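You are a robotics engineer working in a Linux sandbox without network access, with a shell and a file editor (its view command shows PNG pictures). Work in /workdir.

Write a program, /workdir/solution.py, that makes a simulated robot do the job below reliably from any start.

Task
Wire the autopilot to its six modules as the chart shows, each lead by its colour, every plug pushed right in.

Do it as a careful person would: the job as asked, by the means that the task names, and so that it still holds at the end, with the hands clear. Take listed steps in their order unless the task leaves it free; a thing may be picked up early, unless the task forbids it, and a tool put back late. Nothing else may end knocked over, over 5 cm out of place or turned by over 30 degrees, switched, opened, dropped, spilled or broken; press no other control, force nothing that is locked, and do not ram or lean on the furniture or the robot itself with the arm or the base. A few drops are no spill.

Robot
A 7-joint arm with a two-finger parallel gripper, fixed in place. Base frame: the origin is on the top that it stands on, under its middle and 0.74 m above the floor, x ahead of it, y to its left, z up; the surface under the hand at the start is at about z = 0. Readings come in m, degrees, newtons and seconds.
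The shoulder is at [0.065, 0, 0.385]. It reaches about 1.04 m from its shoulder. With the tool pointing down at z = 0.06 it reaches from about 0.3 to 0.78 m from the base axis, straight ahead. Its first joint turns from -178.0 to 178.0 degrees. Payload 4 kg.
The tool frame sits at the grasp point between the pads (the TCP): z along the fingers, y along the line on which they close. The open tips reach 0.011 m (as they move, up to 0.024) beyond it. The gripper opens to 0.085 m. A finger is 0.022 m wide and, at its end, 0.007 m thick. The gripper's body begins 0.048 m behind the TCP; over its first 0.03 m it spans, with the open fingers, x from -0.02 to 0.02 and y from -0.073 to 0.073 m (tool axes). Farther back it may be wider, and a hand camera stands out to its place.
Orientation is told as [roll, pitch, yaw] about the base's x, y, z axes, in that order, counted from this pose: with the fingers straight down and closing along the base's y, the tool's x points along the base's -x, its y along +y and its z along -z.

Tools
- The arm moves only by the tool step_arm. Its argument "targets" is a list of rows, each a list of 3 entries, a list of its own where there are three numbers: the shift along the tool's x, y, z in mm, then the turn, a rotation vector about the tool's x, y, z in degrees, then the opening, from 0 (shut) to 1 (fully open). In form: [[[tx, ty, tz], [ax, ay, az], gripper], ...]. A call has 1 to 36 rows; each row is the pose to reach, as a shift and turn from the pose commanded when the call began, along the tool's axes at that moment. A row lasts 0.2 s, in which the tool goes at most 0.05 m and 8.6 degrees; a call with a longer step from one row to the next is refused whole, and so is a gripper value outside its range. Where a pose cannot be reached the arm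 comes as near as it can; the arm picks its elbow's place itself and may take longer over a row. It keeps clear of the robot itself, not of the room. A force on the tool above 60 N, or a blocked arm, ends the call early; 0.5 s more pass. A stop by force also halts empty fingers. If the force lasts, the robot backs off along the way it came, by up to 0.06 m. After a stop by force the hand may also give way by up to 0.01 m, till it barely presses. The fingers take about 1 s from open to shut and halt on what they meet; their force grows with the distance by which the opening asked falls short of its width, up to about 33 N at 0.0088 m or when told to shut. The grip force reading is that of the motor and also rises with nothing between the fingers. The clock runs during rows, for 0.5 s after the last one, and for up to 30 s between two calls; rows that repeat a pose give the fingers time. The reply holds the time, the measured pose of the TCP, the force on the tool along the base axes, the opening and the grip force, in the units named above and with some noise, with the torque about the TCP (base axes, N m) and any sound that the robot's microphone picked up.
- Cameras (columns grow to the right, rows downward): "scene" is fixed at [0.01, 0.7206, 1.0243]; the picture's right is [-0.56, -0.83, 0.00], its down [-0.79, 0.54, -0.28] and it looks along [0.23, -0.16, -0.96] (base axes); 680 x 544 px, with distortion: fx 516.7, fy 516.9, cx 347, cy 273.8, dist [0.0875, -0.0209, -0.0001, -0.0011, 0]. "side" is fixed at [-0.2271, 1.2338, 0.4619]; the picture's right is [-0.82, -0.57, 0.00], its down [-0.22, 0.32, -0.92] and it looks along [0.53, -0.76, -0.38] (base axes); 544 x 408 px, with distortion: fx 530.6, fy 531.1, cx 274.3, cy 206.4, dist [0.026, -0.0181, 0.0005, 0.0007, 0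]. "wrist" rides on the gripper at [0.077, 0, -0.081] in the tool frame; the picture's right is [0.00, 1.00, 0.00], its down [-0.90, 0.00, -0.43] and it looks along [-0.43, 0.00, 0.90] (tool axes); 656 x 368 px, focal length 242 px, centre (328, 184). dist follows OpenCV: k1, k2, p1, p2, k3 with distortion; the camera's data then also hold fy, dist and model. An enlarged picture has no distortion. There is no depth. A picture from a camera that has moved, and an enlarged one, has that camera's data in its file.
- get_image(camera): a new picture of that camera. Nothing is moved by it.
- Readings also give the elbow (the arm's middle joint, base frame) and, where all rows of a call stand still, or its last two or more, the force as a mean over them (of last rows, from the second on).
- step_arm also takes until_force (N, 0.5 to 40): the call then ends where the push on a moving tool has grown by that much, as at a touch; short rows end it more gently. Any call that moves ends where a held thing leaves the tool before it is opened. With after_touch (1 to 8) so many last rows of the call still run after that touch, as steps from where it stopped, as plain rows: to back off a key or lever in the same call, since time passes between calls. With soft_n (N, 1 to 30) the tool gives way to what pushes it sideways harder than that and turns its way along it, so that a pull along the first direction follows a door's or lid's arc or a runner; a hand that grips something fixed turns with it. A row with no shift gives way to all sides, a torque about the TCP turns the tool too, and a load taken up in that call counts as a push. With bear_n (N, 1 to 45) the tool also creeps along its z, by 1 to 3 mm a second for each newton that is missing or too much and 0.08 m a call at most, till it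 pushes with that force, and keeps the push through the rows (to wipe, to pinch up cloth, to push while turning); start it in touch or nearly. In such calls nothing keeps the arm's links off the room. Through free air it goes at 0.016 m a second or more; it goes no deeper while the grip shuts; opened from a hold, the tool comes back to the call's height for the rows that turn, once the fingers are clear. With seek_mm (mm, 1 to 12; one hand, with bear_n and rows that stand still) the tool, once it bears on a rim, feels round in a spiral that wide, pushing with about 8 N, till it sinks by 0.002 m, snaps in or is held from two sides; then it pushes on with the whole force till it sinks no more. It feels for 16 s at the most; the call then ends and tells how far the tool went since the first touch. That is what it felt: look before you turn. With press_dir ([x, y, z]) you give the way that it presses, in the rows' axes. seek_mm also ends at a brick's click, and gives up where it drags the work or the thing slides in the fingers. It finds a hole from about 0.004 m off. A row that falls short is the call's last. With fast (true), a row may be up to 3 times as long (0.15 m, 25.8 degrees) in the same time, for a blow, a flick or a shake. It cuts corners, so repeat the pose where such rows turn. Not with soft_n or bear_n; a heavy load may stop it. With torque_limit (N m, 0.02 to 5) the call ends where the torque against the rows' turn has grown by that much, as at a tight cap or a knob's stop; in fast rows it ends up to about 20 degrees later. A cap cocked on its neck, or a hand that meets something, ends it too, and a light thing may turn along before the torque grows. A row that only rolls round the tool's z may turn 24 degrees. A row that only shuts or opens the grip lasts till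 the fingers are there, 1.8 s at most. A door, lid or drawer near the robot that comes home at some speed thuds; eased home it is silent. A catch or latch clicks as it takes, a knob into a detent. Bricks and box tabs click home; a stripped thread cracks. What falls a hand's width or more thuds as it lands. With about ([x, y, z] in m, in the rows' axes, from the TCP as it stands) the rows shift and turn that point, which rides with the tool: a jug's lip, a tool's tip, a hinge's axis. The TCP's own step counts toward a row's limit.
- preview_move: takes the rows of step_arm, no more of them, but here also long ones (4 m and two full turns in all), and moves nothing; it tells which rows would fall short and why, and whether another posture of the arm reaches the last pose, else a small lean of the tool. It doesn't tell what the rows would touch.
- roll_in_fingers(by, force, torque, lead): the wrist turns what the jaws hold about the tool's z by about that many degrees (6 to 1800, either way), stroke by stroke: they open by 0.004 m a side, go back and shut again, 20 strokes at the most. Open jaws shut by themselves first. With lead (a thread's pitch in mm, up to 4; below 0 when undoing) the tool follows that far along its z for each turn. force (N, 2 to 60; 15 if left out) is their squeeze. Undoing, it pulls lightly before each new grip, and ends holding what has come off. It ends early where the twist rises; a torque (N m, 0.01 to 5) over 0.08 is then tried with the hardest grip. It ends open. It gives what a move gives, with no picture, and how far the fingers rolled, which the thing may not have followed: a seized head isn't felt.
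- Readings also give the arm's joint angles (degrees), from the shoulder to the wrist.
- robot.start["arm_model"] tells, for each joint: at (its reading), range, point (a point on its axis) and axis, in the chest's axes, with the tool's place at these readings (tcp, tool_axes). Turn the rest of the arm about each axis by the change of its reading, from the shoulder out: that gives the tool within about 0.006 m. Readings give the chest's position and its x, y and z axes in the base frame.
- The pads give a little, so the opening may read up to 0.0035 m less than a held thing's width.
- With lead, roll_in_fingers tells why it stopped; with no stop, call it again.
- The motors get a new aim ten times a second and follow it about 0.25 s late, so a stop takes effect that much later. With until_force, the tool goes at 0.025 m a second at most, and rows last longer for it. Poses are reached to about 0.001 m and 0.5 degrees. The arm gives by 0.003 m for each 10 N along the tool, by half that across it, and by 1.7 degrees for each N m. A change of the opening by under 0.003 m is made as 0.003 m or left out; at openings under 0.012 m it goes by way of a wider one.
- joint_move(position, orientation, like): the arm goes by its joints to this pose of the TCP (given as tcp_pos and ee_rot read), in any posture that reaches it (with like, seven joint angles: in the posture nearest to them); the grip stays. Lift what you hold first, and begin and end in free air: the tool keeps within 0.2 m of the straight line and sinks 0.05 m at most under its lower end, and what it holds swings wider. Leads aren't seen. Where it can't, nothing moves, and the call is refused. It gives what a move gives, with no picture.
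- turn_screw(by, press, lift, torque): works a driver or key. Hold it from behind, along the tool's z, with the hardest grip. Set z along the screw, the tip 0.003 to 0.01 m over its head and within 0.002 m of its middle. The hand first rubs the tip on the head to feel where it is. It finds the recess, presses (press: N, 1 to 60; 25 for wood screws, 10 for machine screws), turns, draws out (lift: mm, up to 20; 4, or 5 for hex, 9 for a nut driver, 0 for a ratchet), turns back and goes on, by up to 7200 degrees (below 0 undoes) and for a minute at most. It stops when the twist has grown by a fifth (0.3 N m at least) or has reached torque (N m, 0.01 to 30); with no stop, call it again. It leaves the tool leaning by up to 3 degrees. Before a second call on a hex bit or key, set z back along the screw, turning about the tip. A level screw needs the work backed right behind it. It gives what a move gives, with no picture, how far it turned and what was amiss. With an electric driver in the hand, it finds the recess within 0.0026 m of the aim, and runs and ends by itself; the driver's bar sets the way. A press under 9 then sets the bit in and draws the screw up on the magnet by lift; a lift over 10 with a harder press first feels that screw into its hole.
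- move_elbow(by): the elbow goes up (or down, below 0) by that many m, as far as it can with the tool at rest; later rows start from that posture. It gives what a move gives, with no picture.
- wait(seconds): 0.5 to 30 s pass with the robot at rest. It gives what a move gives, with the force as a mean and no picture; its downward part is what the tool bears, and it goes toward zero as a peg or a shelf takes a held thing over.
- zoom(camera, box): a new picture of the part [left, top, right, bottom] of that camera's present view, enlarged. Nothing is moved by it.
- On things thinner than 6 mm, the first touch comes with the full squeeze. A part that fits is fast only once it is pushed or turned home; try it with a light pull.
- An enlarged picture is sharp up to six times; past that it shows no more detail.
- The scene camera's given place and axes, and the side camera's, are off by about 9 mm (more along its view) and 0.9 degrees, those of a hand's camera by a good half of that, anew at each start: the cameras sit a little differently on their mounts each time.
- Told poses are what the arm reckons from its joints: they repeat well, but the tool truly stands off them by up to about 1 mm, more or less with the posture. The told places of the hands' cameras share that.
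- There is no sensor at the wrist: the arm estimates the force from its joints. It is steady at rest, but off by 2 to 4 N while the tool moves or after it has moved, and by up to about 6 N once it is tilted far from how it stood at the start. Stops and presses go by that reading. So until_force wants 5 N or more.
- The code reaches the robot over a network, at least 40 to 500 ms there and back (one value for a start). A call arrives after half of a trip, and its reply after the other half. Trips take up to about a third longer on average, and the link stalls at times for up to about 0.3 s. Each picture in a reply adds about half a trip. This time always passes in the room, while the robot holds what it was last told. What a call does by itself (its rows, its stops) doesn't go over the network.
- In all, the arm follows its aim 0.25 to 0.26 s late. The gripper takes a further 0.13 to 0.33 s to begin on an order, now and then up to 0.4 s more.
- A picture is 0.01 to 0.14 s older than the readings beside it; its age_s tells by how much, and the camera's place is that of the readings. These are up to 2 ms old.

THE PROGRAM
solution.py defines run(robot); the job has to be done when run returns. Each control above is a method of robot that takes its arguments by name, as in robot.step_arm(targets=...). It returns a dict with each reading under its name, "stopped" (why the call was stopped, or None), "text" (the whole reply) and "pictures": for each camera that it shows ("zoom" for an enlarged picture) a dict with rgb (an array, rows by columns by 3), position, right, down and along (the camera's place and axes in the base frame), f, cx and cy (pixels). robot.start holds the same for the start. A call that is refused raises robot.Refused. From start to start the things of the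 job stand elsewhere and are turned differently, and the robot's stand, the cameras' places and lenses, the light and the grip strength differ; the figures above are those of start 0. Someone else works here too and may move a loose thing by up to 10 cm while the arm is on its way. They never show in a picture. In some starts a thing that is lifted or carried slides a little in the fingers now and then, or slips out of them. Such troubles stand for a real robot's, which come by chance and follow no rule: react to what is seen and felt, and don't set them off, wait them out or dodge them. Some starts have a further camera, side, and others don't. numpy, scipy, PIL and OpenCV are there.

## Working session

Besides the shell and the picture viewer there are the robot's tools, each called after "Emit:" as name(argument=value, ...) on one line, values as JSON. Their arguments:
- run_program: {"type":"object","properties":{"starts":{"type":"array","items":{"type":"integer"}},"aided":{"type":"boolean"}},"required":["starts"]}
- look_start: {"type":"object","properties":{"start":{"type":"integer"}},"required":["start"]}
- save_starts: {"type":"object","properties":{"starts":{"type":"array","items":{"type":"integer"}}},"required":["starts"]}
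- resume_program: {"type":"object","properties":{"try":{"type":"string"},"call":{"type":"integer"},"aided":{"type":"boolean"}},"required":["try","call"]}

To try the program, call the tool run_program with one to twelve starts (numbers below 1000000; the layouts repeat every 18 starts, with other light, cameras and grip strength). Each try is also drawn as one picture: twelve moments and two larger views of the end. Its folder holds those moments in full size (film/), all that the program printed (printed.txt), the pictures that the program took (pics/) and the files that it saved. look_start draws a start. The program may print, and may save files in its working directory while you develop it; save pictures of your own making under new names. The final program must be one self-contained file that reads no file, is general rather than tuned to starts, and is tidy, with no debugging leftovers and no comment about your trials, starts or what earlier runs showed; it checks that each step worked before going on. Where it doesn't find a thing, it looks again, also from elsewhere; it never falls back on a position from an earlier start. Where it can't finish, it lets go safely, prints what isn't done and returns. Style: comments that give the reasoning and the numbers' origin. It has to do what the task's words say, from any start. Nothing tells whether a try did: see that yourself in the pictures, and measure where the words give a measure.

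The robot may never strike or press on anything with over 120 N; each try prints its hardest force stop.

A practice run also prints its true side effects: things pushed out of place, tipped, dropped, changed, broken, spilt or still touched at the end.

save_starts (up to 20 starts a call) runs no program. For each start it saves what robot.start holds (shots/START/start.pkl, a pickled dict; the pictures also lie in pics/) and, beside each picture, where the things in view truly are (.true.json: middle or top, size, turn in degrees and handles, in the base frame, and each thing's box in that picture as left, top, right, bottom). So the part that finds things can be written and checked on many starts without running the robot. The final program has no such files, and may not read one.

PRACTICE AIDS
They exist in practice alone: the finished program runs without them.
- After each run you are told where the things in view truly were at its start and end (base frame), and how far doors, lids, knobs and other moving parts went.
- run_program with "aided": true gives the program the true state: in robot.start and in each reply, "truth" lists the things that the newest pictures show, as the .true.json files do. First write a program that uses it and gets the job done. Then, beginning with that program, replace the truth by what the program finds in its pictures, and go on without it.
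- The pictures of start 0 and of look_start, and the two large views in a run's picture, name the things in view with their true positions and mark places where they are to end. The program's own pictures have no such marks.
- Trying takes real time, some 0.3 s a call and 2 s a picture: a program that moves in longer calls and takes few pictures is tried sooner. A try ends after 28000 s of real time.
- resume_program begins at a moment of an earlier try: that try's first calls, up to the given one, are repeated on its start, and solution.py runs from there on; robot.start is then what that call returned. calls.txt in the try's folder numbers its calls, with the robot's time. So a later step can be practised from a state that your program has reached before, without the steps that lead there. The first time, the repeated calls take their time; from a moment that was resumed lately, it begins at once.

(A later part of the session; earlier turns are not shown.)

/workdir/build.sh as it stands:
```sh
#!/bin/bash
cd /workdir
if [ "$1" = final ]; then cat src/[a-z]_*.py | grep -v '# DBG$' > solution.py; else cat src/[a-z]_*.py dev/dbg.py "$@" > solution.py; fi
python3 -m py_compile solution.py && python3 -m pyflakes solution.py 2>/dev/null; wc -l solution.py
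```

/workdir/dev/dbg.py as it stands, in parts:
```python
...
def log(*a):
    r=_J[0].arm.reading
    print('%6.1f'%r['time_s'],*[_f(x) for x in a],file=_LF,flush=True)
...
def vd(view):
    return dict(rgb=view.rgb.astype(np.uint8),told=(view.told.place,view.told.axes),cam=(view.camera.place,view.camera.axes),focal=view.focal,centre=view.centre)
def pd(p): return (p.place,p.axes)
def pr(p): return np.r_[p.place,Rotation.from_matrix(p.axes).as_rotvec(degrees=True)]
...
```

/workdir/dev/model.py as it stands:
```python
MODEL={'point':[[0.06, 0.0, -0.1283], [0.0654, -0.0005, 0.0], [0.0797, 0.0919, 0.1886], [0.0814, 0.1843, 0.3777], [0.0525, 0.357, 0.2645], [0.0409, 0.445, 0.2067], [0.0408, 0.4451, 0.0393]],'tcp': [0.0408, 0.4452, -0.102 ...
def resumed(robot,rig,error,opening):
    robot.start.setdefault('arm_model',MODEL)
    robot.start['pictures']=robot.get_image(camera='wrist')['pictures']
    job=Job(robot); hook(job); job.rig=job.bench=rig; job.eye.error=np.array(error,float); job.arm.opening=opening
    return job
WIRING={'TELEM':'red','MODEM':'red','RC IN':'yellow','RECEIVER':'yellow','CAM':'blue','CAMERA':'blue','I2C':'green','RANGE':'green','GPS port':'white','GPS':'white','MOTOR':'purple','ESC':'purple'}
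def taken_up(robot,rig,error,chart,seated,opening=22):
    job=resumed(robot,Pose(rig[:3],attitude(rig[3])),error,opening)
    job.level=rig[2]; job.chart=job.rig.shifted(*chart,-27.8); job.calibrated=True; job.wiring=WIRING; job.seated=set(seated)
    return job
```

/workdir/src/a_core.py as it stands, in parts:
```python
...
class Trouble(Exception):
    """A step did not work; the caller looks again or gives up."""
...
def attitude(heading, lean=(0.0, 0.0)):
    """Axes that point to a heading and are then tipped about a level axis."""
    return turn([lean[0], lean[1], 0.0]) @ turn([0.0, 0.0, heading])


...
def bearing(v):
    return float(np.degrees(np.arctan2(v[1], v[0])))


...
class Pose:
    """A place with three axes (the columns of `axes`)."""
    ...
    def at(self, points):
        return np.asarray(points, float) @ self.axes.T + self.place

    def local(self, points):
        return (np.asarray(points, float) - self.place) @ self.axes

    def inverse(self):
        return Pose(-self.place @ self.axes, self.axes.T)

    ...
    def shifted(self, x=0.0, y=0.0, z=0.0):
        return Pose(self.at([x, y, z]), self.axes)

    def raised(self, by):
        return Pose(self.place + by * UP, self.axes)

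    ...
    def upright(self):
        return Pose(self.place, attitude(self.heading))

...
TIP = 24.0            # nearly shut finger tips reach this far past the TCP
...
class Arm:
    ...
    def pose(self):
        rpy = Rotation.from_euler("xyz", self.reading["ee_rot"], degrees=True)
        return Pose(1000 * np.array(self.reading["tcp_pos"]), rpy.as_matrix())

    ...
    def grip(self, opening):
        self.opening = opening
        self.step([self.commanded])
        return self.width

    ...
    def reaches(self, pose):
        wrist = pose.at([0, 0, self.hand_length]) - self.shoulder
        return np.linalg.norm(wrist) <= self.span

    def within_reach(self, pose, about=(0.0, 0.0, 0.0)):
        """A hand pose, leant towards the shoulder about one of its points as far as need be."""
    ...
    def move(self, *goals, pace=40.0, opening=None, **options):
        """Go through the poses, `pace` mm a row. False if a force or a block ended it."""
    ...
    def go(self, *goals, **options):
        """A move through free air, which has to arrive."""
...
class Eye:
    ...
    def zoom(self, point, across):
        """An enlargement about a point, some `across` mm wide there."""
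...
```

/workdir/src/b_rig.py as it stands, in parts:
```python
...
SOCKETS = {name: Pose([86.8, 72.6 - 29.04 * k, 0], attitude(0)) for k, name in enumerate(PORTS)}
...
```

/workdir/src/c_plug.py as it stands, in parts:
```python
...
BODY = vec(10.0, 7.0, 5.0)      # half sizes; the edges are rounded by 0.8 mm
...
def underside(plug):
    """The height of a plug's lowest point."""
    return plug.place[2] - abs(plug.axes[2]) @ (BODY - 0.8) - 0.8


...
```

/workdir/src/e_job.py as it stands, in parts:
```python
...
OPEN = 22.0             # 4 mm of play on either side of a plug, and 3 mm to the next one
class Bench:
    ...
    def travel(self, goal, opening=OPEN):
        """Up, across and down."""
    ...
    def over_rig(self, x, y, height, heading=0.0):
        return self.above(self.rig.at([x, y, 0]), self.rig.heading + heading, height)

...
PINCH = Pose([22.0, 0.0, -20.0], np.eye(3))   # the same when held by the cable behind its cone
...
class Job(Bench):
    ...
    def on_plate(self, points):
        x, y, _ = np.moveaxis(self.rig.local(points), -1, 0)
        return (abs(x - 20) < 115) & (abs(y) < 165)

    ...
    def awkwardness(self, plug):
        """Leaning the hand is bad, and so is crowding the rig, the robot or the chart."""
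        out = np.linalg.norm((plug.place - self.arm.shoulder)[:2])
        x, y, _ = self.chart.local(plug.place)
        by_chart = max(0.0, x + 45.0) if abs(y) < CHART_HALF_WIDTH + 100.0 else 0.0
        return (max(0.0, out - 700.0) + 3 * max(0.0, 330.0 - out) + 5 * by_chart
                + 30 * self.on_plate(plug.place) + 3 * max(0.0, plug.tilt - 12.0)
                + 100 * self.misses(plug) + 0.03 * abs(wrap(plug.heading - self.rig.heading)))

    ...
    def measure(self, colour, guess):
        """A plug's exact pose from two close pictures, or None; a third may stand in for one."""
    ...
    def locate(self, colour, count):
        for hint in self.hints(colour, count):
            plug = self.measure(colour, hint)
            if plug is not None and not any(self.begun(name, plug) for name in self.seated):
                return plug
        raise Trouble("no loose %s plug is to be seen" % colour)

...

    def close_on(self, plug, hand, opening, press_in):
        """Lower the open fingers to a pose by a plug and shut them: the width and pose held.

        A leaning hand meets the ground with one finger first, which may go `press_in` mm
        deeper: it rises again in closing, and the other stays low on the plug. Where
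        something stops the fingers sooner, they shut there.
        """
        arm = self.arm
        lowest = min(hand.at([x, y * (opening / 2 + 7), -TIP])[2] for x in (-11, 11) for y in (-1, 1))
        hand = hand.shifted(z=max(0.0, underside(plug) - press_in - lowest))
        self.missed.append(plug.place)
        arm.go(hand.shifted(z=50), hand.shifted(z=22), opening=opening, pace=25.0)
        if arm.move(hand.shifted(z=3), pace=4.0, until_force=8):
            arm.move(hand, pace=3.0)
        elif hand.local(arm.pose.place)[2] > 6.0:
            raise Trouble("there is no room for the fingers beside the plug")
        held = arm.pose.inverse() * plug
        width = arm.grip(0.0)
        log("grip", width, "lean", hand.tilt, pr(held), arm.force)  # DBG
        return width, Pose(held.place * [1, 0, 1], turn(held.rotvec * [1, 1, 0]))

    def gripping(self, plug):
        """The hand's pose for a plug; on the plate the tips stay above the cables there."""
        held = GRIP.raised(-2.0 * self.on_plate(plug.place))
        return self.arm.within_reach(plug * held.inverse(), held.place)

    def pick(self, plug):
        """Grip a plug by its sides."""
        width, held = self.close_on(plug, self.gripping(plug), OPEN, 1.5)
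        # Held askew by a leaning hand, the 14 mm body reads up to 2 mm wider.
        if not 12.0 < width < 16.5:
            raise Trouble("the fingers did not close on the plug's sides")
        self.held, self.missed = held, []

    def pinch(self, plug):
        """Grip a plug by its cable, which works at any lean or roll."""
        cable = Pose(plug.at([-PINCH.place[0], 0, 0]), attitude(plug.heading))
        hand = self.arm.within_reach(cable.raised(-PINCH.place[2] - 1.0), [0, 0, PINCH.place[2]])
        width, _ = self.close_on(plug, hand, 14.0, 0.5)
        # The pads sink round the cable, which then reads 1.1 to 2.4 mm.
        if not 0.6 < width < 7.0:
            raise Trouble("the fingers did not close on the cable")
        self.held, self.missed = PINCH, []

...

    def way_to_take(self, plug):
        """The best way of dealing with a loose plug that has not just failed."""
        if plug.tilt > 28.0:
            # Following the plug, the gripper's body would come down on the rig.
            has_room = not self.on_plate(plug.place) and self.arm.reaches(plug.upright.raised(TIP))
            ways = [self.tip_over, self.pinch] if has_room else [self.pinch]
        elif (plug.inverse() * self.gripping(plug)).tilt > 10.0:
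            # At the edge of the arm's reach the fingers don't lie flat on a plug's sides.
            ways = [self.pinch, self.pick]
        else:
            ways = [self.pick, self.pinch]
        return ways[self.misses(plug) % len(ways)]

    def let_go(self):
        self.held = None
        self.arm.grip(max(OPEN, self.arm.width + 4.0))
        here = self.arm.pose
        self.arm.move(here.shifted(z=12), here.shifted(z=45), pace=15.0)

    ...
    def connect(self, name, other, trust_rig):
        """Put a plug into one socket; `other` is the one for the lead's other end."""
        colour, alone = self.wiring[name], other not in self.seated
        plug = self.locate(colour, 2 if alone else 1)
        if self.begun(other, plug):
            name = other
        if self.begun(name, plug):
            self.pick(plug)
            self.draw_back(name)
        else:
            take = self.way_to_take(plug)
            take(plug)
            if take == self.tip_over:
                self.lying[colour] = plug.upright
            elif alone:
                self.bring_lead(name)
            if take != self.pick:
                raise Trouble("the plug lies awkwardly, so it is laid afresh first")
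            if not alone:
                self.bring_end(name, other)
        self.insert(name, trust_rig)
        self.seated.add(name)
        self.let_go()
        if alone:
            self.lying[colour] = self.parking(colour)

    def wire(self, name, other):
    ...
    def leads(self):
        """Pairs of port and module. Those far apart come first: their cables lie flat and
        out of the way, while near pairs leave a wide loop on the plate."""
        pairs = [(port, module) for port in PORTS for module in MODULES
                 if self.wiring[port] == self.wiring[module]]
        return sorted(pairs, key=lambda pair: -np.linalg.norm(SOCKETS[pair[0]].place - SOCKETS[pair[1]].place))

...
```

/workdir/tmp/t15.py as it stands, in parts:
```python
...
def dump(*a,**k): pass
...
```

```bash
cd /workdir && ls dev; cat > dev/e20.py <<'E'
def run(robot):
    job=taken_up(robot,[283.1,508.6,30.7,2.2],[-0.2,-2.6,1.2,0.4,0.2,-0.1],(188,-16),['CAM','CAMERA','I2C','RANGE','RC IN','RECEIVER','GPS','GPS port'])
    arm=job.arm
    guess=job.rig*Pose([-116.7,319.6,-17],attitude(180))
    def pic(n): dump('x',view=vd(job.eye.zoom(arm.pose.at([5,0,-20]),70)),name=n,hand=pd(arm.pose))
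    for k,(press,stage,press2) in enumerate([(1.5,None,0),(3.0,None,0),(0.5,6.0,1.5),(1.5,6.0,2.0),(4.0,None,0),(0.5,None,0)]):
        plug=job.measure('red',guess); guess=plug
        cable = Pose(plug.at([-PINCH.place[0], 0, 0]), attitude(plug.heading))
        hand = arm.within_reach(cable.raised(-PINCH.place[2] - 1.0), [0, 0, PINCH.place[2]])
        def low(opening,press):
            lowest=min(hand.at([x,y*(opening/2+7),-TIP])[2] for x in (-11,11) for y in (-1,1))
            return hand.shifted(z=(underside(plug)-press-lowest)/hand.axes[2,2])
        h=low(14,press)
        arm.go(h.shifted(z=50),h.shifted(z=22),opening=14.0,pace=25.0)
        arm.move(h.shifted(z=4),h,pace=3.0); print(k,'down',pr(h.inverse()*arm.pose),hand.tilt,arm.force); pic('down')
        if stage:
            h=low(stage,press2); arm.move(h,opening=stage); print('  stage',pr(h.inverse()*arm.pose),arm.force,arm.width); pic('stage')
        w=arm.grip(0); print('  w',w,pr(h.inverse()*arm.pose),arm.force, 'cable in hand',arm.pose.local(cable.place)); pic('shut')
        arm.move(h.shifted(z=40),pace=10); print('  lifted',arm.width); pic('up')
        arm.move(h.shifted(z=3),pace=6)
        job.let_go()
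E
./build.sh dev/model.py dev/e20.py
```

```text
base.py
dbg.py
e1.py
e10.py
e2.py
e3.py
e4.py
e5.py
e6.py
e7.py
e8.py
e9.py
geo.py
model.py
mont.py
off.py
pushes.py
sum.py
va.py
vt.py
1412 solution.py
```

Emit:
resume_program(try="017_start0", call=197)

```text
start 0: the program ran to its end; ended at 481 s after 89 calls; force stops 0; side effects: none; picture: runs/030_start0/film.png
truly, at the start (base frame, m): red signal lead middle [0.272, 0.828, 0.011]; red plug middle [0.391, 0.833, 0.014], turned 92.0 degrees; red plug middle [0.152, 0.825, 0.014], turned 92.0 degrees; yellow signal lead middle [0.291, 0.294, 0.011]; yellow plug middle [0.41, 0.298, 0.014], turned 92.0 degrees; yellow plug middle [0.171, 0.29, 0.014], turned 92.0 degrees; blue signal lead middle [0.275, 0.723, 0.011]; blue plug middle [0.395, 0.728, 0.014], turned 92.0 degrees; blue plug middle [0.156, 0.72, 0.014], turned 92.0 degrees; green signal lead middle [0.294, 0.189, 0.011]; green plug middle [0.414, 0.193, 0.014], turned 92.0 degrees; green plug middle [0.175, 0.185, 0.014], turned 92.0 degrees; white signal lead middle [0.292, 0.242, 0.011]; white plug middle [0.412, 0.246, 0.014], turned 92.0 degrees; white plug middle [0.173, 0.238, 0.014], turned 92.0 degrees; purple signal lead middle [0.274, 0.776, 0.011]
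truly, at the end (base frame, m): red signal lead middle [0.266, 0.83, 0.013]; red plug middle [0.382, 0.805, 0.014], turned -104.0 degrees; red plug middle [0.147, 0.834, 0.016], turned -88.0 degrees; yellow signal lead middle [0.304, 0.495, 0.025]; yellow plug middle [0.362, 0.556, 0.031], turned 92.0 degrees; yellow plug middle [0.333, 0.399, 0.031], turned -178.0 degrees; blue signal lead middle [0.261, 0.49, 0.023]; blue plug middle [0.223, 0.396, 0.031], turned 2.0 degrees; blue plug middle [0.363, 0.527, 0.031], turned -88.0 degrees; green signal lead middle [0.263, 0.524, 0.025]; green plug middle [0.364, 0.498, 0.031], turned 92.0 degrees; green plug middle [0.215, 0.618, 0.031], turned 2.0 degrees; white signal lead middle [0.306, 0.52, 0.027]; white plug middle [0.365, 0.469, 0.031], turned 91.0 degrees; white plug middle [0.325, 0.622, 0.031], turned 1.0 degrees; purple signal lead middle [0.274, 0.776, 0.011]
0 down [ 0.  -0.5  0.8  0.1 -0.1  0.2] 19.499999999999996 [-0.4 -0.6  3.8]
  w 1.5 [ 0.2 -0.2 -0.2  0.1 -0.  -0.3] [-0.3  0.7  2.7] cable in hand [ -0.3  -0.2 -22. ]
  lifted 1.5
1 down [ 0.4 -0.7  2.5 -0.2  0.   0.1] 19.499999999999996 [-0.3 -2.5  3.8]
  w 1.5 [ 0.  -0.1  0.4 -0.2  0.   0.1] [ 0.  -1.4  3.1] cable in hand [ -0.1  -0.2 -17.8]
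  lifted 1.3
2 down [-0.3  0.   0.2 -0.1  0.  -0.1] 19.499999999999957 [-1.2 -0.8  1.9]
  stage [ 0.3  0.1  1.2 -0.1  0.  -0.1] [-0.2 -1.9  2.9] 6.8999999999999995
  w 1.5 [ 0.  -0.7  0.2 -0.2  0.  -0.1] [-0.5 -1.5  3. ] cable in hand [ -0.1   0.4 -17.9]
  lifted 1.5
3 down [ 0.6 -0.7  0.7 -0.1  0.1  0.1] 20.000000000000046 [-2.5  0.2  1.5]
  stage [-0.2 -0.2  1.6  0.  -0.1  0.1] [-2.1 -3.3  4.7] 7.1000000000000005
  w 1.5 [-0.5 -0.8  0.1  0.  -0.1  0.1] [-1.2 -0.9  3. ] cable in hand [  0.4   0.5 -17.5]
  lifted 1.5
4 down [-0.1 -1.2  3.3  0.1 -0.1 -0. ] 20.500000000000025 [-2.1 -3.7  6.4]
  w 2.0 [-0.6  0.   1.2  0.2 -0.1 -0. ] [-0.6 -3.2  5. ] cable in hand [  0.5  -0.4 -18.6]
  lifted 2.0
5 down [ 0.3 -0.7 -0.1 -0.1 -0.2  0.2] 21.499999999999975 [-0.4 -0.9  0.1]
  w 0.8 [-0.1  0.5 -0.5  0.2  0.3 -0.2] [ 0.3 -0.4  0.8] cable in hand [  0.2  -1.  -23.2]
  lifted 0.8
```

```bash
cd /workdir && cp -r src tmp/src_029 && python3 - <<'E'
p='src/e_job.py'; s=open(p).read()
old=s[s.index('    def close_on('):s.index('        self.missed.append(plug.place)\n        arm.go(hand.shifted(z=50)')]
new='''    def grounded(self, hand, width, ground):
        """A hand pose, drawn back so that no finger tip at that width is under the ground."""
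        lowest = min(hand.at([x, y * (width / 2 + 7), -TIP])[2] for x in (-11, 11) for y in (-1, 1))
        return hand.shifted(z=max(0.0, ground - lowest) / hand.axes[2, 2])

    def close_on(self, plug, hand, opening, expected):
        """Lower the open fingers to a pose by a plug and shut them: the width and pose held.

        A leaning hand meets the ground with one finger first. The arm's give keeps that one
        down as it closes, with 1.5 mm to spare at the width expected, so that the other one
        is as low as it can be. Where something stops the fingers sooner, they shut there.
        """
        arm = self.arm
        hand = self.grounded(hand, expected, underside(plug) - 1.5)
'''
s=s.replace(old,new)
s=s.replace("self.close_on(plug, self.gripping(plug), OPEN, 1.5)","self.close_on(plug, self.gripping(plug), OPEN, 2 * BODY[1])")
s=s.replace("self.close_on(plug, hand, 14.0, 0.5)","self.close_on(plug, hand, 14.0, 0.0)")
s=s.replace('''    def way_to_take(self, plug):''','''    def rake_in(self, plug):
        """Draw a plug nearer with the shut fingers, by less than the 53 mm to the next lead."""
        out = attitude(bearing(plug.place - self.arm.shoulder))[:, 0]
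        tips = Pose(plug.at([-8, 0, 0]) + 27 * out, attitude(plug.heading))
        start, end = (self.grounded(self.arm.within_reach(
            Pose(tips.place - way * out, tips.axes).raised(TIP - BODY[2]), [0, 0, -TIP]), 0.0, underside(plug) + 1.0)
            for way in (0.0, 45.0))
        self.missed.append(plug.place)
        self.arm.go(start.shifted(z=50), start.shifted(z=20), opening=0.0, pace=25.0)
        if self.arm.move(start, pace=4.0, until_force=8):
            self.arm.move(end, pace=5.0, until_force=8)

    def way_to_take(self, plug):''')
open(p,'w').write(s)
E
cat > dev/e21.py <<'E'
def run(robot):
    job=taken_up(robot,[283.1,508.6,30.7,2.2],[-0.2,-2.6,1.2,0.4,0.2,-0.1],(188,-16),['CAM','CAMERA','I2C','RANGE','RC IN','RECEIVER','GPS','GPS port'])
    arm=job.arm
    def pic(n): dump('x',view=vd(job.eye.zoom(arm.pose.at([5,0,-20]),130)),name=n,hand=pd(arm.pose))
    # far end first: rake twice
    guess=job.rig*Pose([116,319.6,-17],attitude(0))
    plug=job.measure('red',guess); print(pr(job.rig.inverse()*plug))
    job.rake_in(plug); pic('raked'); print(arm.reading['stopped'],arm.force)
    job.let_go(); pic('up')
    job.lying['red']=plug.upright
    p2=job.locate('red',1); print('after rake',pr(job.rig.inverse()*p2),p2.tilt)
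    guess=job.rig*Pose([-116.7,319.6,-17],attitude(180))
    job.lying['red']=guess
    plug=job.locate('red',1); print(pr(job.rig.inverse()*plug))
    job.rake_in(plug); pic('raked'); print(arm.reading['stopped'],arm.force)
    job.let_go(); pic('up')
    job.lying['red']=plug.upright
    p2=job.locate('red',1); print('after rake',pr(job.rig.inverse()*p2),p2.tilt,(p2.inverse()*job.gripping(p2)).tilt)
    job.pick(p2); arm.move(arm.pose.shifted(z=40),pace=10); print(arm.width); pic('picked')
E
./build.sh dev/model.py dev/e21.py; cat dev/vt.py
```

```text
1426 solution.py
# vt.py run t0 t1 [kinds]: montage of the dumps in a time span
exec(open('/workdir/dev/off.py').read())
ims=[]
for spec in sys.argv[1:]:
  run,t0,t1,*kinds=spec.split(':')
  for f in sorted(glob.glob(f'/workdir/runs/{run}/d*.pkl')):
    if kinds and not any(k in f.split('/')[-1] for k in kinds): continue
    d=L(f)
    if not float(t0)<=d['t']<=float(t1): continue
    for x in (d['views'] if 'views' in d else [d['view']]):
        v=mkview(x); im=np.ascontiguousarray((255*(v.rgb[:,:,::-1]/255)**0.7).astype('u1'))
        if 'plug' in d: draw(v,Pose(*d['plug']),im=im)
        cv2.putText(im,f.split('runs/')[-1][:-4]+' t%.0f '%d['t']+str(d.get('name','')),(4,20),0,.7,(255,0,255),2)
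        ims.append(cv2.resize(im,(492,276),interpolation=cv2.INTER_AREA))
mont(ims,'/workdir/tmp/m.png',3); print(len(ims))
```

Emit:
resume_program(try="017_start0", call=197)

```text
start 0: the program ran to its end; ended at 417 s after 44 calls; force stops 0; side effects: rig red lead b is still touched; picture: runs/031_start0/film.png
truly, at the start (base frame, m): red signal lead middle [0.272, 0.828, 0.011]; red plug middle [0.391, 0.833, 0.014], turned 92.0 degrees; red plug middle [0.152, 0.825, 0.014], turned 92.0 degrees; yellow signal lead middle [0.291, 0.294, 0.011]; yellow plug middle [0.41, 0.298, 0.014], turned 92.0 degrees; yellow plug middle [0.171, 0.29, 0.014], turned 92.0 degrees; blue signal lead middle [0.275, 0.723, 0.011]; blue plug middle [0.395, 0.728, 0.014], turned 92.0 degrees; blue plug middle [0.156, 0.72, 0.014], turned 92.0 degrees; green signal lead middle [0.294, 0.189, 0.011]; green plug middle [0.414, 0.193, 0.014], turned 92.0 degrees; green plug middle [0.175, 0.185, 0.014], turned 92.0 degrees; white signal lead middle [0.292, 0.242, 0.011]; white plug middle [0.412, 0.246, 0.014], turned 92.0 degrees; white plug middle [0.173, 0.238, 0.014], turned 92.0 degrees; purple signal lead middle [0.274, 0.776, 0.011]
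truly, at the end (base frame, m): red signal lead middle [0.264, 0.8, 0.027]; red plug middle [0.382, 0.797, 0.014], turned 86.0 degrees; red plug middle [0.147, 0.792, 0.049], turned 98.0 degrees; yellow signal lead middle [0.304, 0.495, 0.025]; yellow plug middle [0.362, 0.556, 0.031], turned 92.0 degrees; yellow plug middle [0.333, 0.399, 0.031], turned -178.0 degrees; blue signal lead middle [0.261, 0.49, 0.023]; blue plug middle [0.223, 0.395, 0.031], turned 2.0 degrees; blue plug middle [0.363, 0.527, 0.031], turned -88.0 degrees; green signal lead middle [0.263, 0.524, 0.025]; green plug middle [0.364, 0.498, 0.031], turned 92.0 degrees; green plug middle [0.215, 0.618, 0.031], turned 2.0 degrees; white signal lead middle [0.306, 0.52, 0.027]; white plug middle [0.365, 0.469, 0.031], turned 92.0 degrees; white plug middle [0.325, 0.622, 0.031], turned 2.0 degrees; purple signal lead middle [0.274, 0.776, 0.011]
[117.5 319.7 -16.6   0.6   0.6  -0.2]
None [0.2 3.7 1.6]
after rake [111.8 285.2 -16.6   1.2   0.6 -11.3] 1.3254275269458973
[-116.6  320.8  -16.6    1.4    0.7 -179.5]
stopped in row 6: the force on the tool changed by as much as was asked; the commanded pose now lies on the row's line, as far along as the tool got [-1.9  0.2 -0.8]
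after rake [-118.4  298.2  -16.6    1.2    0.7 -174. ] 0.89145034150641 14.49898620492464
14.4
```

```bash
cd /workdir && python3 - <<'E'
p='src/e_job.py'; s=open(p).read()
s=s.replace("            self.arm.move(end, pace=5.0, until_force=8)","            self.arm.move(end, pace=5.0, until_force=12)")
old=s[s.index('        if plug.tilt > 28.0:'):s.index('        return ways[self.misses')]
new='''        skew = (plug.inverse() * self.gripping(plug)).tilt
        if plug.tilt > 28.0:
            # Following the plug, the gripper's body would come down on the rig.
            has_room = not self.on_plate(plug.place) and self.arm.reaches(plug.upright.raised(TIP))
            ways = [self.tip_over, self.pinch] if has_room else [self.pinch]
        elif skew > 10.0:
            # At the edge of the arm's reach the fingers don't lie flat on a plug's sides, and
            # leaning by over 23 degrees the higher one passes over a cable too.
            ways = [self.pinch, self.rake_in] if skew < 23.0 else [self.rake_in]
        else:
            ways = [self.pick, self.pinch]
'''
s=s.replace(old,new)
s=s.replace("            if take == self.tip_over:\n","            if self.held is None:\n")
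s=s.replace("return (max(0.0, out - 700.0) + 3 * max","return (max(0.0, out - 700.0) ** 2 / 50 + 3 * max")
open(p,'w').write(s)
E
cat > dev/e22.py <<'E'
def run(robot):
    job=taken_up(robot,[283.1,508.6,30.7,2.2],[-0.2,-2.6,1.2,0.4,0.2,-0.1],(188,-16),['CAM','CAMERA','I2C','RANGE','RC IN','RECEIVER','GPS','GPS port'])
    arm=job.arm
    guess=job.rig*Pose([-116.7,319.6,-17],attitude(180))
    plug=job.measure('red',guess)
    plug=Pose(plug.place+[0,1.5,1.2],plug.axes)
    try:
        job.pinch(plug); print(arm.width,arm.force); arm.move(arm.pose.shifted(z=40),pace=10); print(arm.width)
    except Trouble as t: print(t)
E
./build.sh dev/model.py dev/e22.py
```

```text
1418 solution.py
```

Emit:
resume_program(try="017_start0", call=197)

```text
start 0: the program ran to its end; ended at 369 s after 10 calls; force stops 0; side effects: rig red lead is still touched; picture: runs/032_start0/film.png
truly, at the start (base frame, m): red signal lead middle [0.272, 0.828, 0.011]; red plug middle [0.391, 0.833, 0.014], turned 92.0 degrees; red plug middle [0.152, 0.825, 0.014], turned 92.0 degrees; yellow signal lead middle [0.291, 0.294, 0.011]; yellow plug middle [0.41, 0.298, 0.014], turned 92.0 degrees; yellow plug middle [0.171, 0.29, 0.014], turned 92.0 degrees; blue signal lead middle [0.275, 0.723, 0.011]; blue plug middle [0.395, 0.728, 0.014], turned 92.0 degrees; blue plug middle [0.156, 0.72, 0.014], turned 92.0 degrees; green signal lead middle [0.294, 0.189, 0.011]; green plug middle [0.414, 0.193, 0.014], turned 92.0 degrees; green plug middle [0.175, 0.185, 0.014], turned 92.0 degrees; white signal lead middle [0.292, 0.242, 0.011]; white plug middle [0.412, 0.246, 0.014], turned 92.0 degrees; white plug middle [0.173, 0.238, 0.014], turned 92.0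 degrees; purple signal lead middle [0.274, 0.776, 0.011]
truly, at the end (base frame, m): red signal lead middle [0.267, 0.822, 0.03]; red plug middle [0.384, 0.833, 0.014], turned 93.0 degrees; red plug middle [0.15, 0.812, 0.05], turned 94.0 degrees; yellow signal lead middle [0.304, 0.495, 0.025]; yellow plug middle [0.362, 0.556, 0.031], turned 92.0 degrees; yellow plug middle [0.333, 0.399, 0.031], turned -178.0 degrees; blue signal lead middle [0.261, 0.49, 0.023]; blue plug middle [0.223, 0.396, 0.031], turned 2.0 degrees; blue plug middle [0.363, 0.527, 0.031], turned -88.0 degrees; green signal lead middle [0.263, 0.524, 0.025]; green plug middle [0.364, 0.498, 0.031], turned 92.0 degrees; green plug middle [0.215, 0.618, 0.031], turned 2.0 degrees; white signal lead middle [0.306, 0.52, 0.027]; white plug middle [0.365, 0.469, 0.031], turned 92.0 degrees; white plug middle [0.325, 0.622, 0.031], turned 2.0 degrees; purple signal lead middle [0.274, 0.776, 0.011]
2.0 [-0.1 -0.2  1.9]
2.0
```

```bash
cd /workdir && cat > dev/drop.py <<'E'
def dropping(job,schedule):
    """schedule: list of (method, nth go, share of the last leg)"""
    arm=job.arm
    def wrap_method(mname):
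        method=getattr(job,mname)
        def wrapped(*a):
            if not schedule or schedule[0][0]!=mname: return method(*a)
            _,nth,share=schedule.pop(0); go=arm.go; n=[0]
            def go2(*goals,**o):
                n[0]+=1
                if n[0]<nth: return go(*goals,**o)
                arm.go=go
                rows=arm.rows(goals,o.get('pace',40)); rows=rows[:max(1,int(share*len(rows)))]
                arm.move(*rows,pace=100)
                arm.grip(20); arm.grip(0)
                log('DROP',mname,nth,share,pr(job.rig.inverse()*arm.pose))
                raise Trouble('dropped')
            arm.go=go2
            try: return method(*a)
            finally: arm.go=go
        setattr(job,mname,wrapped)
    wrap_method('bring_lead'); wrap_method('bring_end')
def finish(job):
    for port,module in job.leads():
        if job.wire(port,module): job.wire(module,port)
    job.travel(job.over_rig(10,0,200.0)); print(sorted(set(SOCKETS)-job.seated))
E
cat > dev/e23.py <<'E'
def run(robot):
    job=taken_up(robot,[283.1,508.6,30.7,2.2],[-0.2,-2.6,1.2,0.4,0.2,-0.1],(188,-16),['CAM','CAMERA','I2C','RANGE','RC IN','RECEIVER','GPS','GPS port'])
    dropping(job,[('bring_lead',1,1.0),('bring_lead',2,0.6),('bring_end',1,0.8),('bring_lead',3,0.9)])
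    finish(job)
E
./build.sh dev/model.py dev/drop.py dev/e23.py
```

```text
1439 solution.py
```

Emit:
resume_program(try="017_start0", call=197)

```text
start 0: the program ran to its end; ended at 952 s after 256 calls; force stops 0; side effects: none; picture: runs/033_start0/film.png
truly, at the start (base frame, m): red signal lead middle [0.272, 0.828, 0.011]; red plug middle [0.391, 0.833, 0.014], turned 92.0 degrees; red plug middle [0.152, 0.825, 0.014], turned 92.0 degrees; yellow signal lead middle [0.291, 0.294, 0.011]; yellow plug middle [0.41, 0.298, 0.014], turned 92.0 degrees; yellow plug middle [0.171, 0.29, 0.014], turned 92.0 degrees; blue signal lead middle [0.275, 0.723, 0.011]; blue plug middle [0.395, 0.728, 0.014], turned 92.0 degrees; blue plug middle [0.156, 0.72, 0.014], turned 92.0 degrees; green signal lead middle [0.294, 0.189, 0.011]; green plug middle [0.414, 0.193, 0.014], turned 92.0 degrees; green plug middle [0.175, 0.185, 0.014], turned 92.0 degrees; white signal lead middle [0.292, 0.242, 0.011]; white plug middle [0.412, 0.246, 0.014], turned 92.0 degrees; white plug middle [0.173, 0.238, 0.014], turned 92.0 degrees; purple signal lead middle [0.274, 0.776, 0.011]
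truly, at the end (base frame, m): red signal lead middle [0.256, 0.535, 0.032]; red plug middle [0.155, 0.487, 0.016], turned -71.0 degrees; red plug middle [0.365, 0.564, 0.051], turned -78.0 degrees; yellow signal lead middle [0.304, 0.495, 0.025]; yellow plug middle [0.362, 0.555, 0.031], turned 92.0 degrees; yellow plug middle [0.333, 0.399, 0.031], turned -178.0 degrees; blue signal lead middle [0.262, 0.49, 0.023]; blue plug middle [0.223, 0.395, 0.031], turned 2.0 degrees; blue plug middle [0.363, 0.527, 0.031], turned -88.0 degrees; green signal lead middle [0.263, 0.524, 0.024]; green plug middle [0.365, 0.497, 0.031], turned 93.0 degrees; green plug middle [0.215, 0.618, 0.031], turned 2.0 degrees; white signal lead middle [0.306, 0.52, 0.026]; white plug middle [0.366, 0.469, 0.031], turned 91.0 degrees; white plug middle [0.325, 0.622, 0.031], turned 1.0 degrees; purple signal lead middle [0.285, 0.461, 0.027]
TELEM: dropped
TELEM: dropped
TELEM: there is no room for the fingers beside the plug
TELEM: the arm fell short of its goal
TELEM: the plug lies awkwardly, so it is laid afresh first
TELEM: the plug lies awkwardly, so it is laid afresh first
TELEM: the plug lies awkwardly, so it is laid afresh first
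TELEM: no loose red plug is to be seen
ESC: dropped
['MODEM', 'TELEM']
```

```bash
cd /workdir && grep -v -E 'likeness|coarse|shifts' runs/033_start0/log.txt | cut -c1-230; python3 dev/vt.py 033_start0:0:2000:trouble
```

```text
 364.8 spot red 480 [[0.51, [-116.  319.  -17.   -4.  -11. -179.]], [0.41, [114. 318. -17.  -6.  -1.  -2.]]]
 364.8 spot red 75.00 [[0.69, [-116.  320.  -17.   -1.   -5. -180.]]]
 364.8 spot red 75.00 [[0.69, [116. 319. -17.  -3.   1.   0.]]]
 377.0 plug red [-115.2  321.   -17.1   -1.6   -1.   179.9] 1.21
 384.9 grip 1.50 lean 19.50 [ 21.1   1.5 -21.6  18.8  -2.3   0.1] [-0.4 -0.3  3.6]
 391.5 DROP bring_lead 1 1.00 [ 35.4 313.3 298.3 -15.5 -46.  172.8]
 391.5 TROUBLE TELEM dropped
 402.6 [TELEM, MOTOR] [283.3 508.7  30.7   0.    0.    2.2] [-0.2 -2.6  1.2  0.4  0.2 -0.1]
 404.5 [TELEM] [283.4 508.6  30.7   0.    0.    2.2] [-0.2 -2.6  1.2  0.4  0.2 -0.1]
 406.2 [MOTOR] [283.4 508.7  30.7   0.    0.    2.1] [-0.2 -2.6  1.2  0.4  0.2 -0.1]
 407.8 [] [283.4 508.7  30.7   0.    0.    2.1] [-0.2 -2.6  1.2  0.4  0.2 -0.1]
 411.1 [ESC] [283.4 508.7  30.7   0.    0.    2.1] [-0.2 -2.6  1.2  0.4  0.2 -0.1]
 416.3 spot red 130.00 [[0.60, [ -40.  334.  -17.   11.   -1. -175.]]]
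 420.2 plug red [ -40.1  333.1  -15.1   14.1    1.  -175. ] 9.20
 427.4 grip 1.30 lean 25.50 [ 22.2   1.2 -20.2  23.8   0.7   1.7] [-1.  -1.3  1.4]
 437.3 DROP bring_lead 2 0.60 [-12.8 134.5 299.6  17.5   3.  -62.9]
 437.3 TROUBLE TELEM dropped
 446.8 spot red 130.00 []
 450.4 spot red 480 [[0.39, [ -20.  196.  -15.   11. -131. -119.]], [0.27, [  54.   62.   -6.   27.  -90. -121.]]]
 450.4 spot red 75.00 [[0.55, [ -19.  198.  -17.   15.    3. -175.]]]
 450.4 spot red 75.00 [[0.35, [  54.   63.   -8.   10.  -17. -150.]]]
 462.2 plug red [ -19.1  196.2  -13.9   -9.    99.6 -139.5] 71.02
 467.8 TROUBLE TELEM there is no room for the fingers beside the plug
 478.0 spot red 480 [[0.36, [ -20.  197.  -17.    5.    6. -173.]], [0.29, [  57.   64.   -8.   -1.    4. -146.]]]
 478.0 spot red 75.00 [[0.55, [ -19.  198.  -17.   14.    3. -175.]]]
 478.0 spot red 75.00 [[0.35, [  54.   63.   -8.   10.  -17. -150.]]]
 489.8 plug red [  53.4   62.6   -2.    -2.3  -70.3 -126.7] 55.15
 495.6 TROUBLE TELEM the arm fell short of its goal
 505.6 spot red 480 [[0.29, [  53.   62.   -7.   26.  -89. -122.]], [0.17, [-20. 192. -15.  -7. 124. 124.]]]
 505.6 spot red 75.00 [[0.27, [  53.   62.   -9.    4.   19. -145.]]]
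 505.6 spot red 75.00 [[0.63, [ -20.  199.  -15.   15.    4. -175.]]]
 518.7 plug red [ -19.7  198.1  -13.6   -7.1   88.8 -146.4] 62.47
 529.2 grip 2.00 lean 3.00 [ 21.1   1.3 -23.2 -60.2  -0.7  -1.1] [-0.2  4.8  8.7]
 545.1 TROUBLE TELEM the plug lies awkwardly, so it is laid afresh first
 558.2 spot red 130.00 [[0.66, [-125.   -3.  -15.   19.  119.  117.]]]
 563.3 plug red [-124.4   -3.5  -13.6   15.4  116.4  116.2] 89.65
 569.7 TROUBLE TELEM the plug lies awkwardly, so it is laid afresh first
 586.7 spot red 130.00 [[0.64, [-126.  -10.  -14.   17.   89.  134.]]]
 590.8 plug red [-126.4  -10.9  -13.2   16.9   88.   134.6] 66.34
 609.8 grip 2.00 lean 0.00 [ 21.9   2.8 -23.6  66.7  -0.1  -0.1] [-0.9 -0.4 12.5]
 625.7 TROUBLE TELEM the plug lies awkwardly, so it is laid afresh first
 640.0 spot red 130.00 [[0.41, [-121.  -15.  -16.   11.    2. -167.]]]
 683.0 spot red 480 [[0.30, [-122.  -16.  -17.   -2.    3. -166.]]]
 683.0 spot red 75.00 [[0.33, [-122.  -15.  -17.    6.    6. -166.]]]
 730.8 spot red 480 [[0.39, [-121.  -16.  -14.    8. -105. -132.]], [0.11, [  53. -163.  -17.    6.   -5.  178.]]]
 730.8 spot red 75.00 [[0.53, [-122.  -16.  -16.   -5.   -2. -167.]]]
 730.8 spot red 75.00 []
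 774.8 spot red 480 []
 780.5 spot red 480 [[0.31, [-122.  -14.  -17.   -4.    7. -148.]]]
 780.5 spot red 75.00 [[0.54, [-122.  -14.  -15.   31. -119.  -88.]]]
 820.2 spot red 480 [[0.27, [-120.  -13.  -17.   -8.   -3. -163.]]]
 820.2 spot red 75.00 [[0.24, [-121.  -14.  -17.   -1.    7.   15.]]]
 820.2 TROUBLE TELEM no loose red plug is to be seen
 833.6 spot purple 480 [[0.41, [-117.  267.  -16.   -4.   -8.  178.]], [0.40, [114. 266. -17.  -1.   0.   1.]]]
 833.6 spot purple 75.00 [[0.66, [-117.  267.  -17.   -0.   -7. -180.]]]
 833.6 spot purple 75.00 [[0.65, [115. 267. -17.   1.   1.   1.]]]
 845.5 plug purple [-116.1  267.5  -16.7    1.8    1.  -179.9] 1.30
 853.6 grip 14.80 lean 9.35 [  4.7   0.7 -21.3   8.4  -1.4   0.3] [ 0.1 -2.4  4.9]
 868.2 held w 14.40 [  4.7   0.  -21.3   8.4  -1.4   0. ] -> [  4.7   0.  -21.3   5.4  -1.4  -0. ] 0.64
 878.8 push MOTOR seek -4.50 True [ 7.9 -0.   0.3  1.  -0.5 -0.1] [-7.9 -0.7  2.8] 14.40
 889.2 spot purple 130.00 [[0.60, [-118.   41.  -17.   -9.    3.  150.]]]
 892.8 plug purple [-118.7   41.1  -16.   -13.6    3.1  149.1] 10.29
 900.1 grip 14.00 lean 10.29 [  4.9   0.7 -22.5   0.3   0.1  -0.1] [-0.4 -1.5  5.9]
 908.4 DROP bring_end 1 0.80 [-42.9   9.4  45.3   0.2  -0.  -90. ]
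 908.4 TROUBLE ESC dropped
 918.5 spot purple 130.00 [[0.34, [-110.   38.  -17.   10.    2. -167.]]]
 924.2 plug purple [-109.6   37.8  -14.1   31.8    3.7 -164.7] 21.85
 932.0 grip 14.00 lean 21.85 [  4.6   0.4 -20.6   0.2   0.2   0.1] [ 0.7  0.  -0.6]
 937.4 held w 14.00 [  4.6   0.  -20.6   0.2   0.2   0. ] -> [  5.6   0.  -20.6   0.2   0.2  -0. ] 0.67
 945.6 push ESC seek -4.50 True [ 8.4  0.  -0.  -0.   1.1  0.2] [-9.1 -0.6  0.6] 14.00
9
```

View /workdir/tmp/m.png

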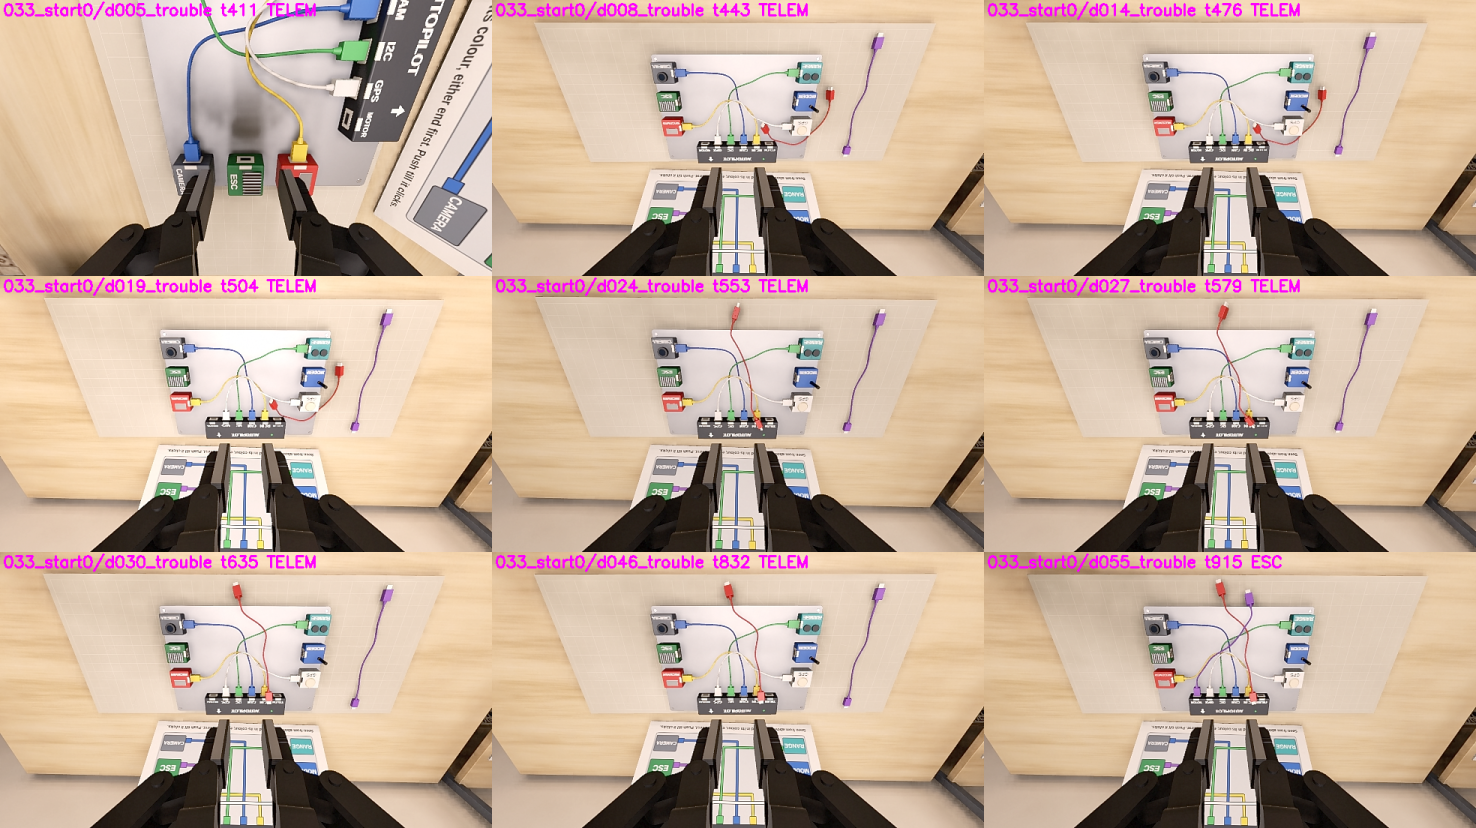

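```bash
cd /workdir && grep -E 'likeness' runs/033_start0/log.txt | sed -n 5,16p; python3 dev/vt.py 033_start0:560:745:plug
```

```text
 518.7    likeness 0.67 0 -45
 563.3    likeness 0.65 0 0
 590.8    likeness 0.45 7 -45
 644.0    likeness 0.23 7 -45
 658.4    likeness 0.20 7 -45
 693.9    likeness 0.15 7 -45
 707.9    likeness 0.17 7 -45
 741.5    likeness 0.14 7 -45
 754.6    likeness 0.21 7 -45
 790.5    likeness 0.12 7 -45
 803.3    likeness 0.14 7 -45
 845.5    likeness 0.70 0 0
10
```

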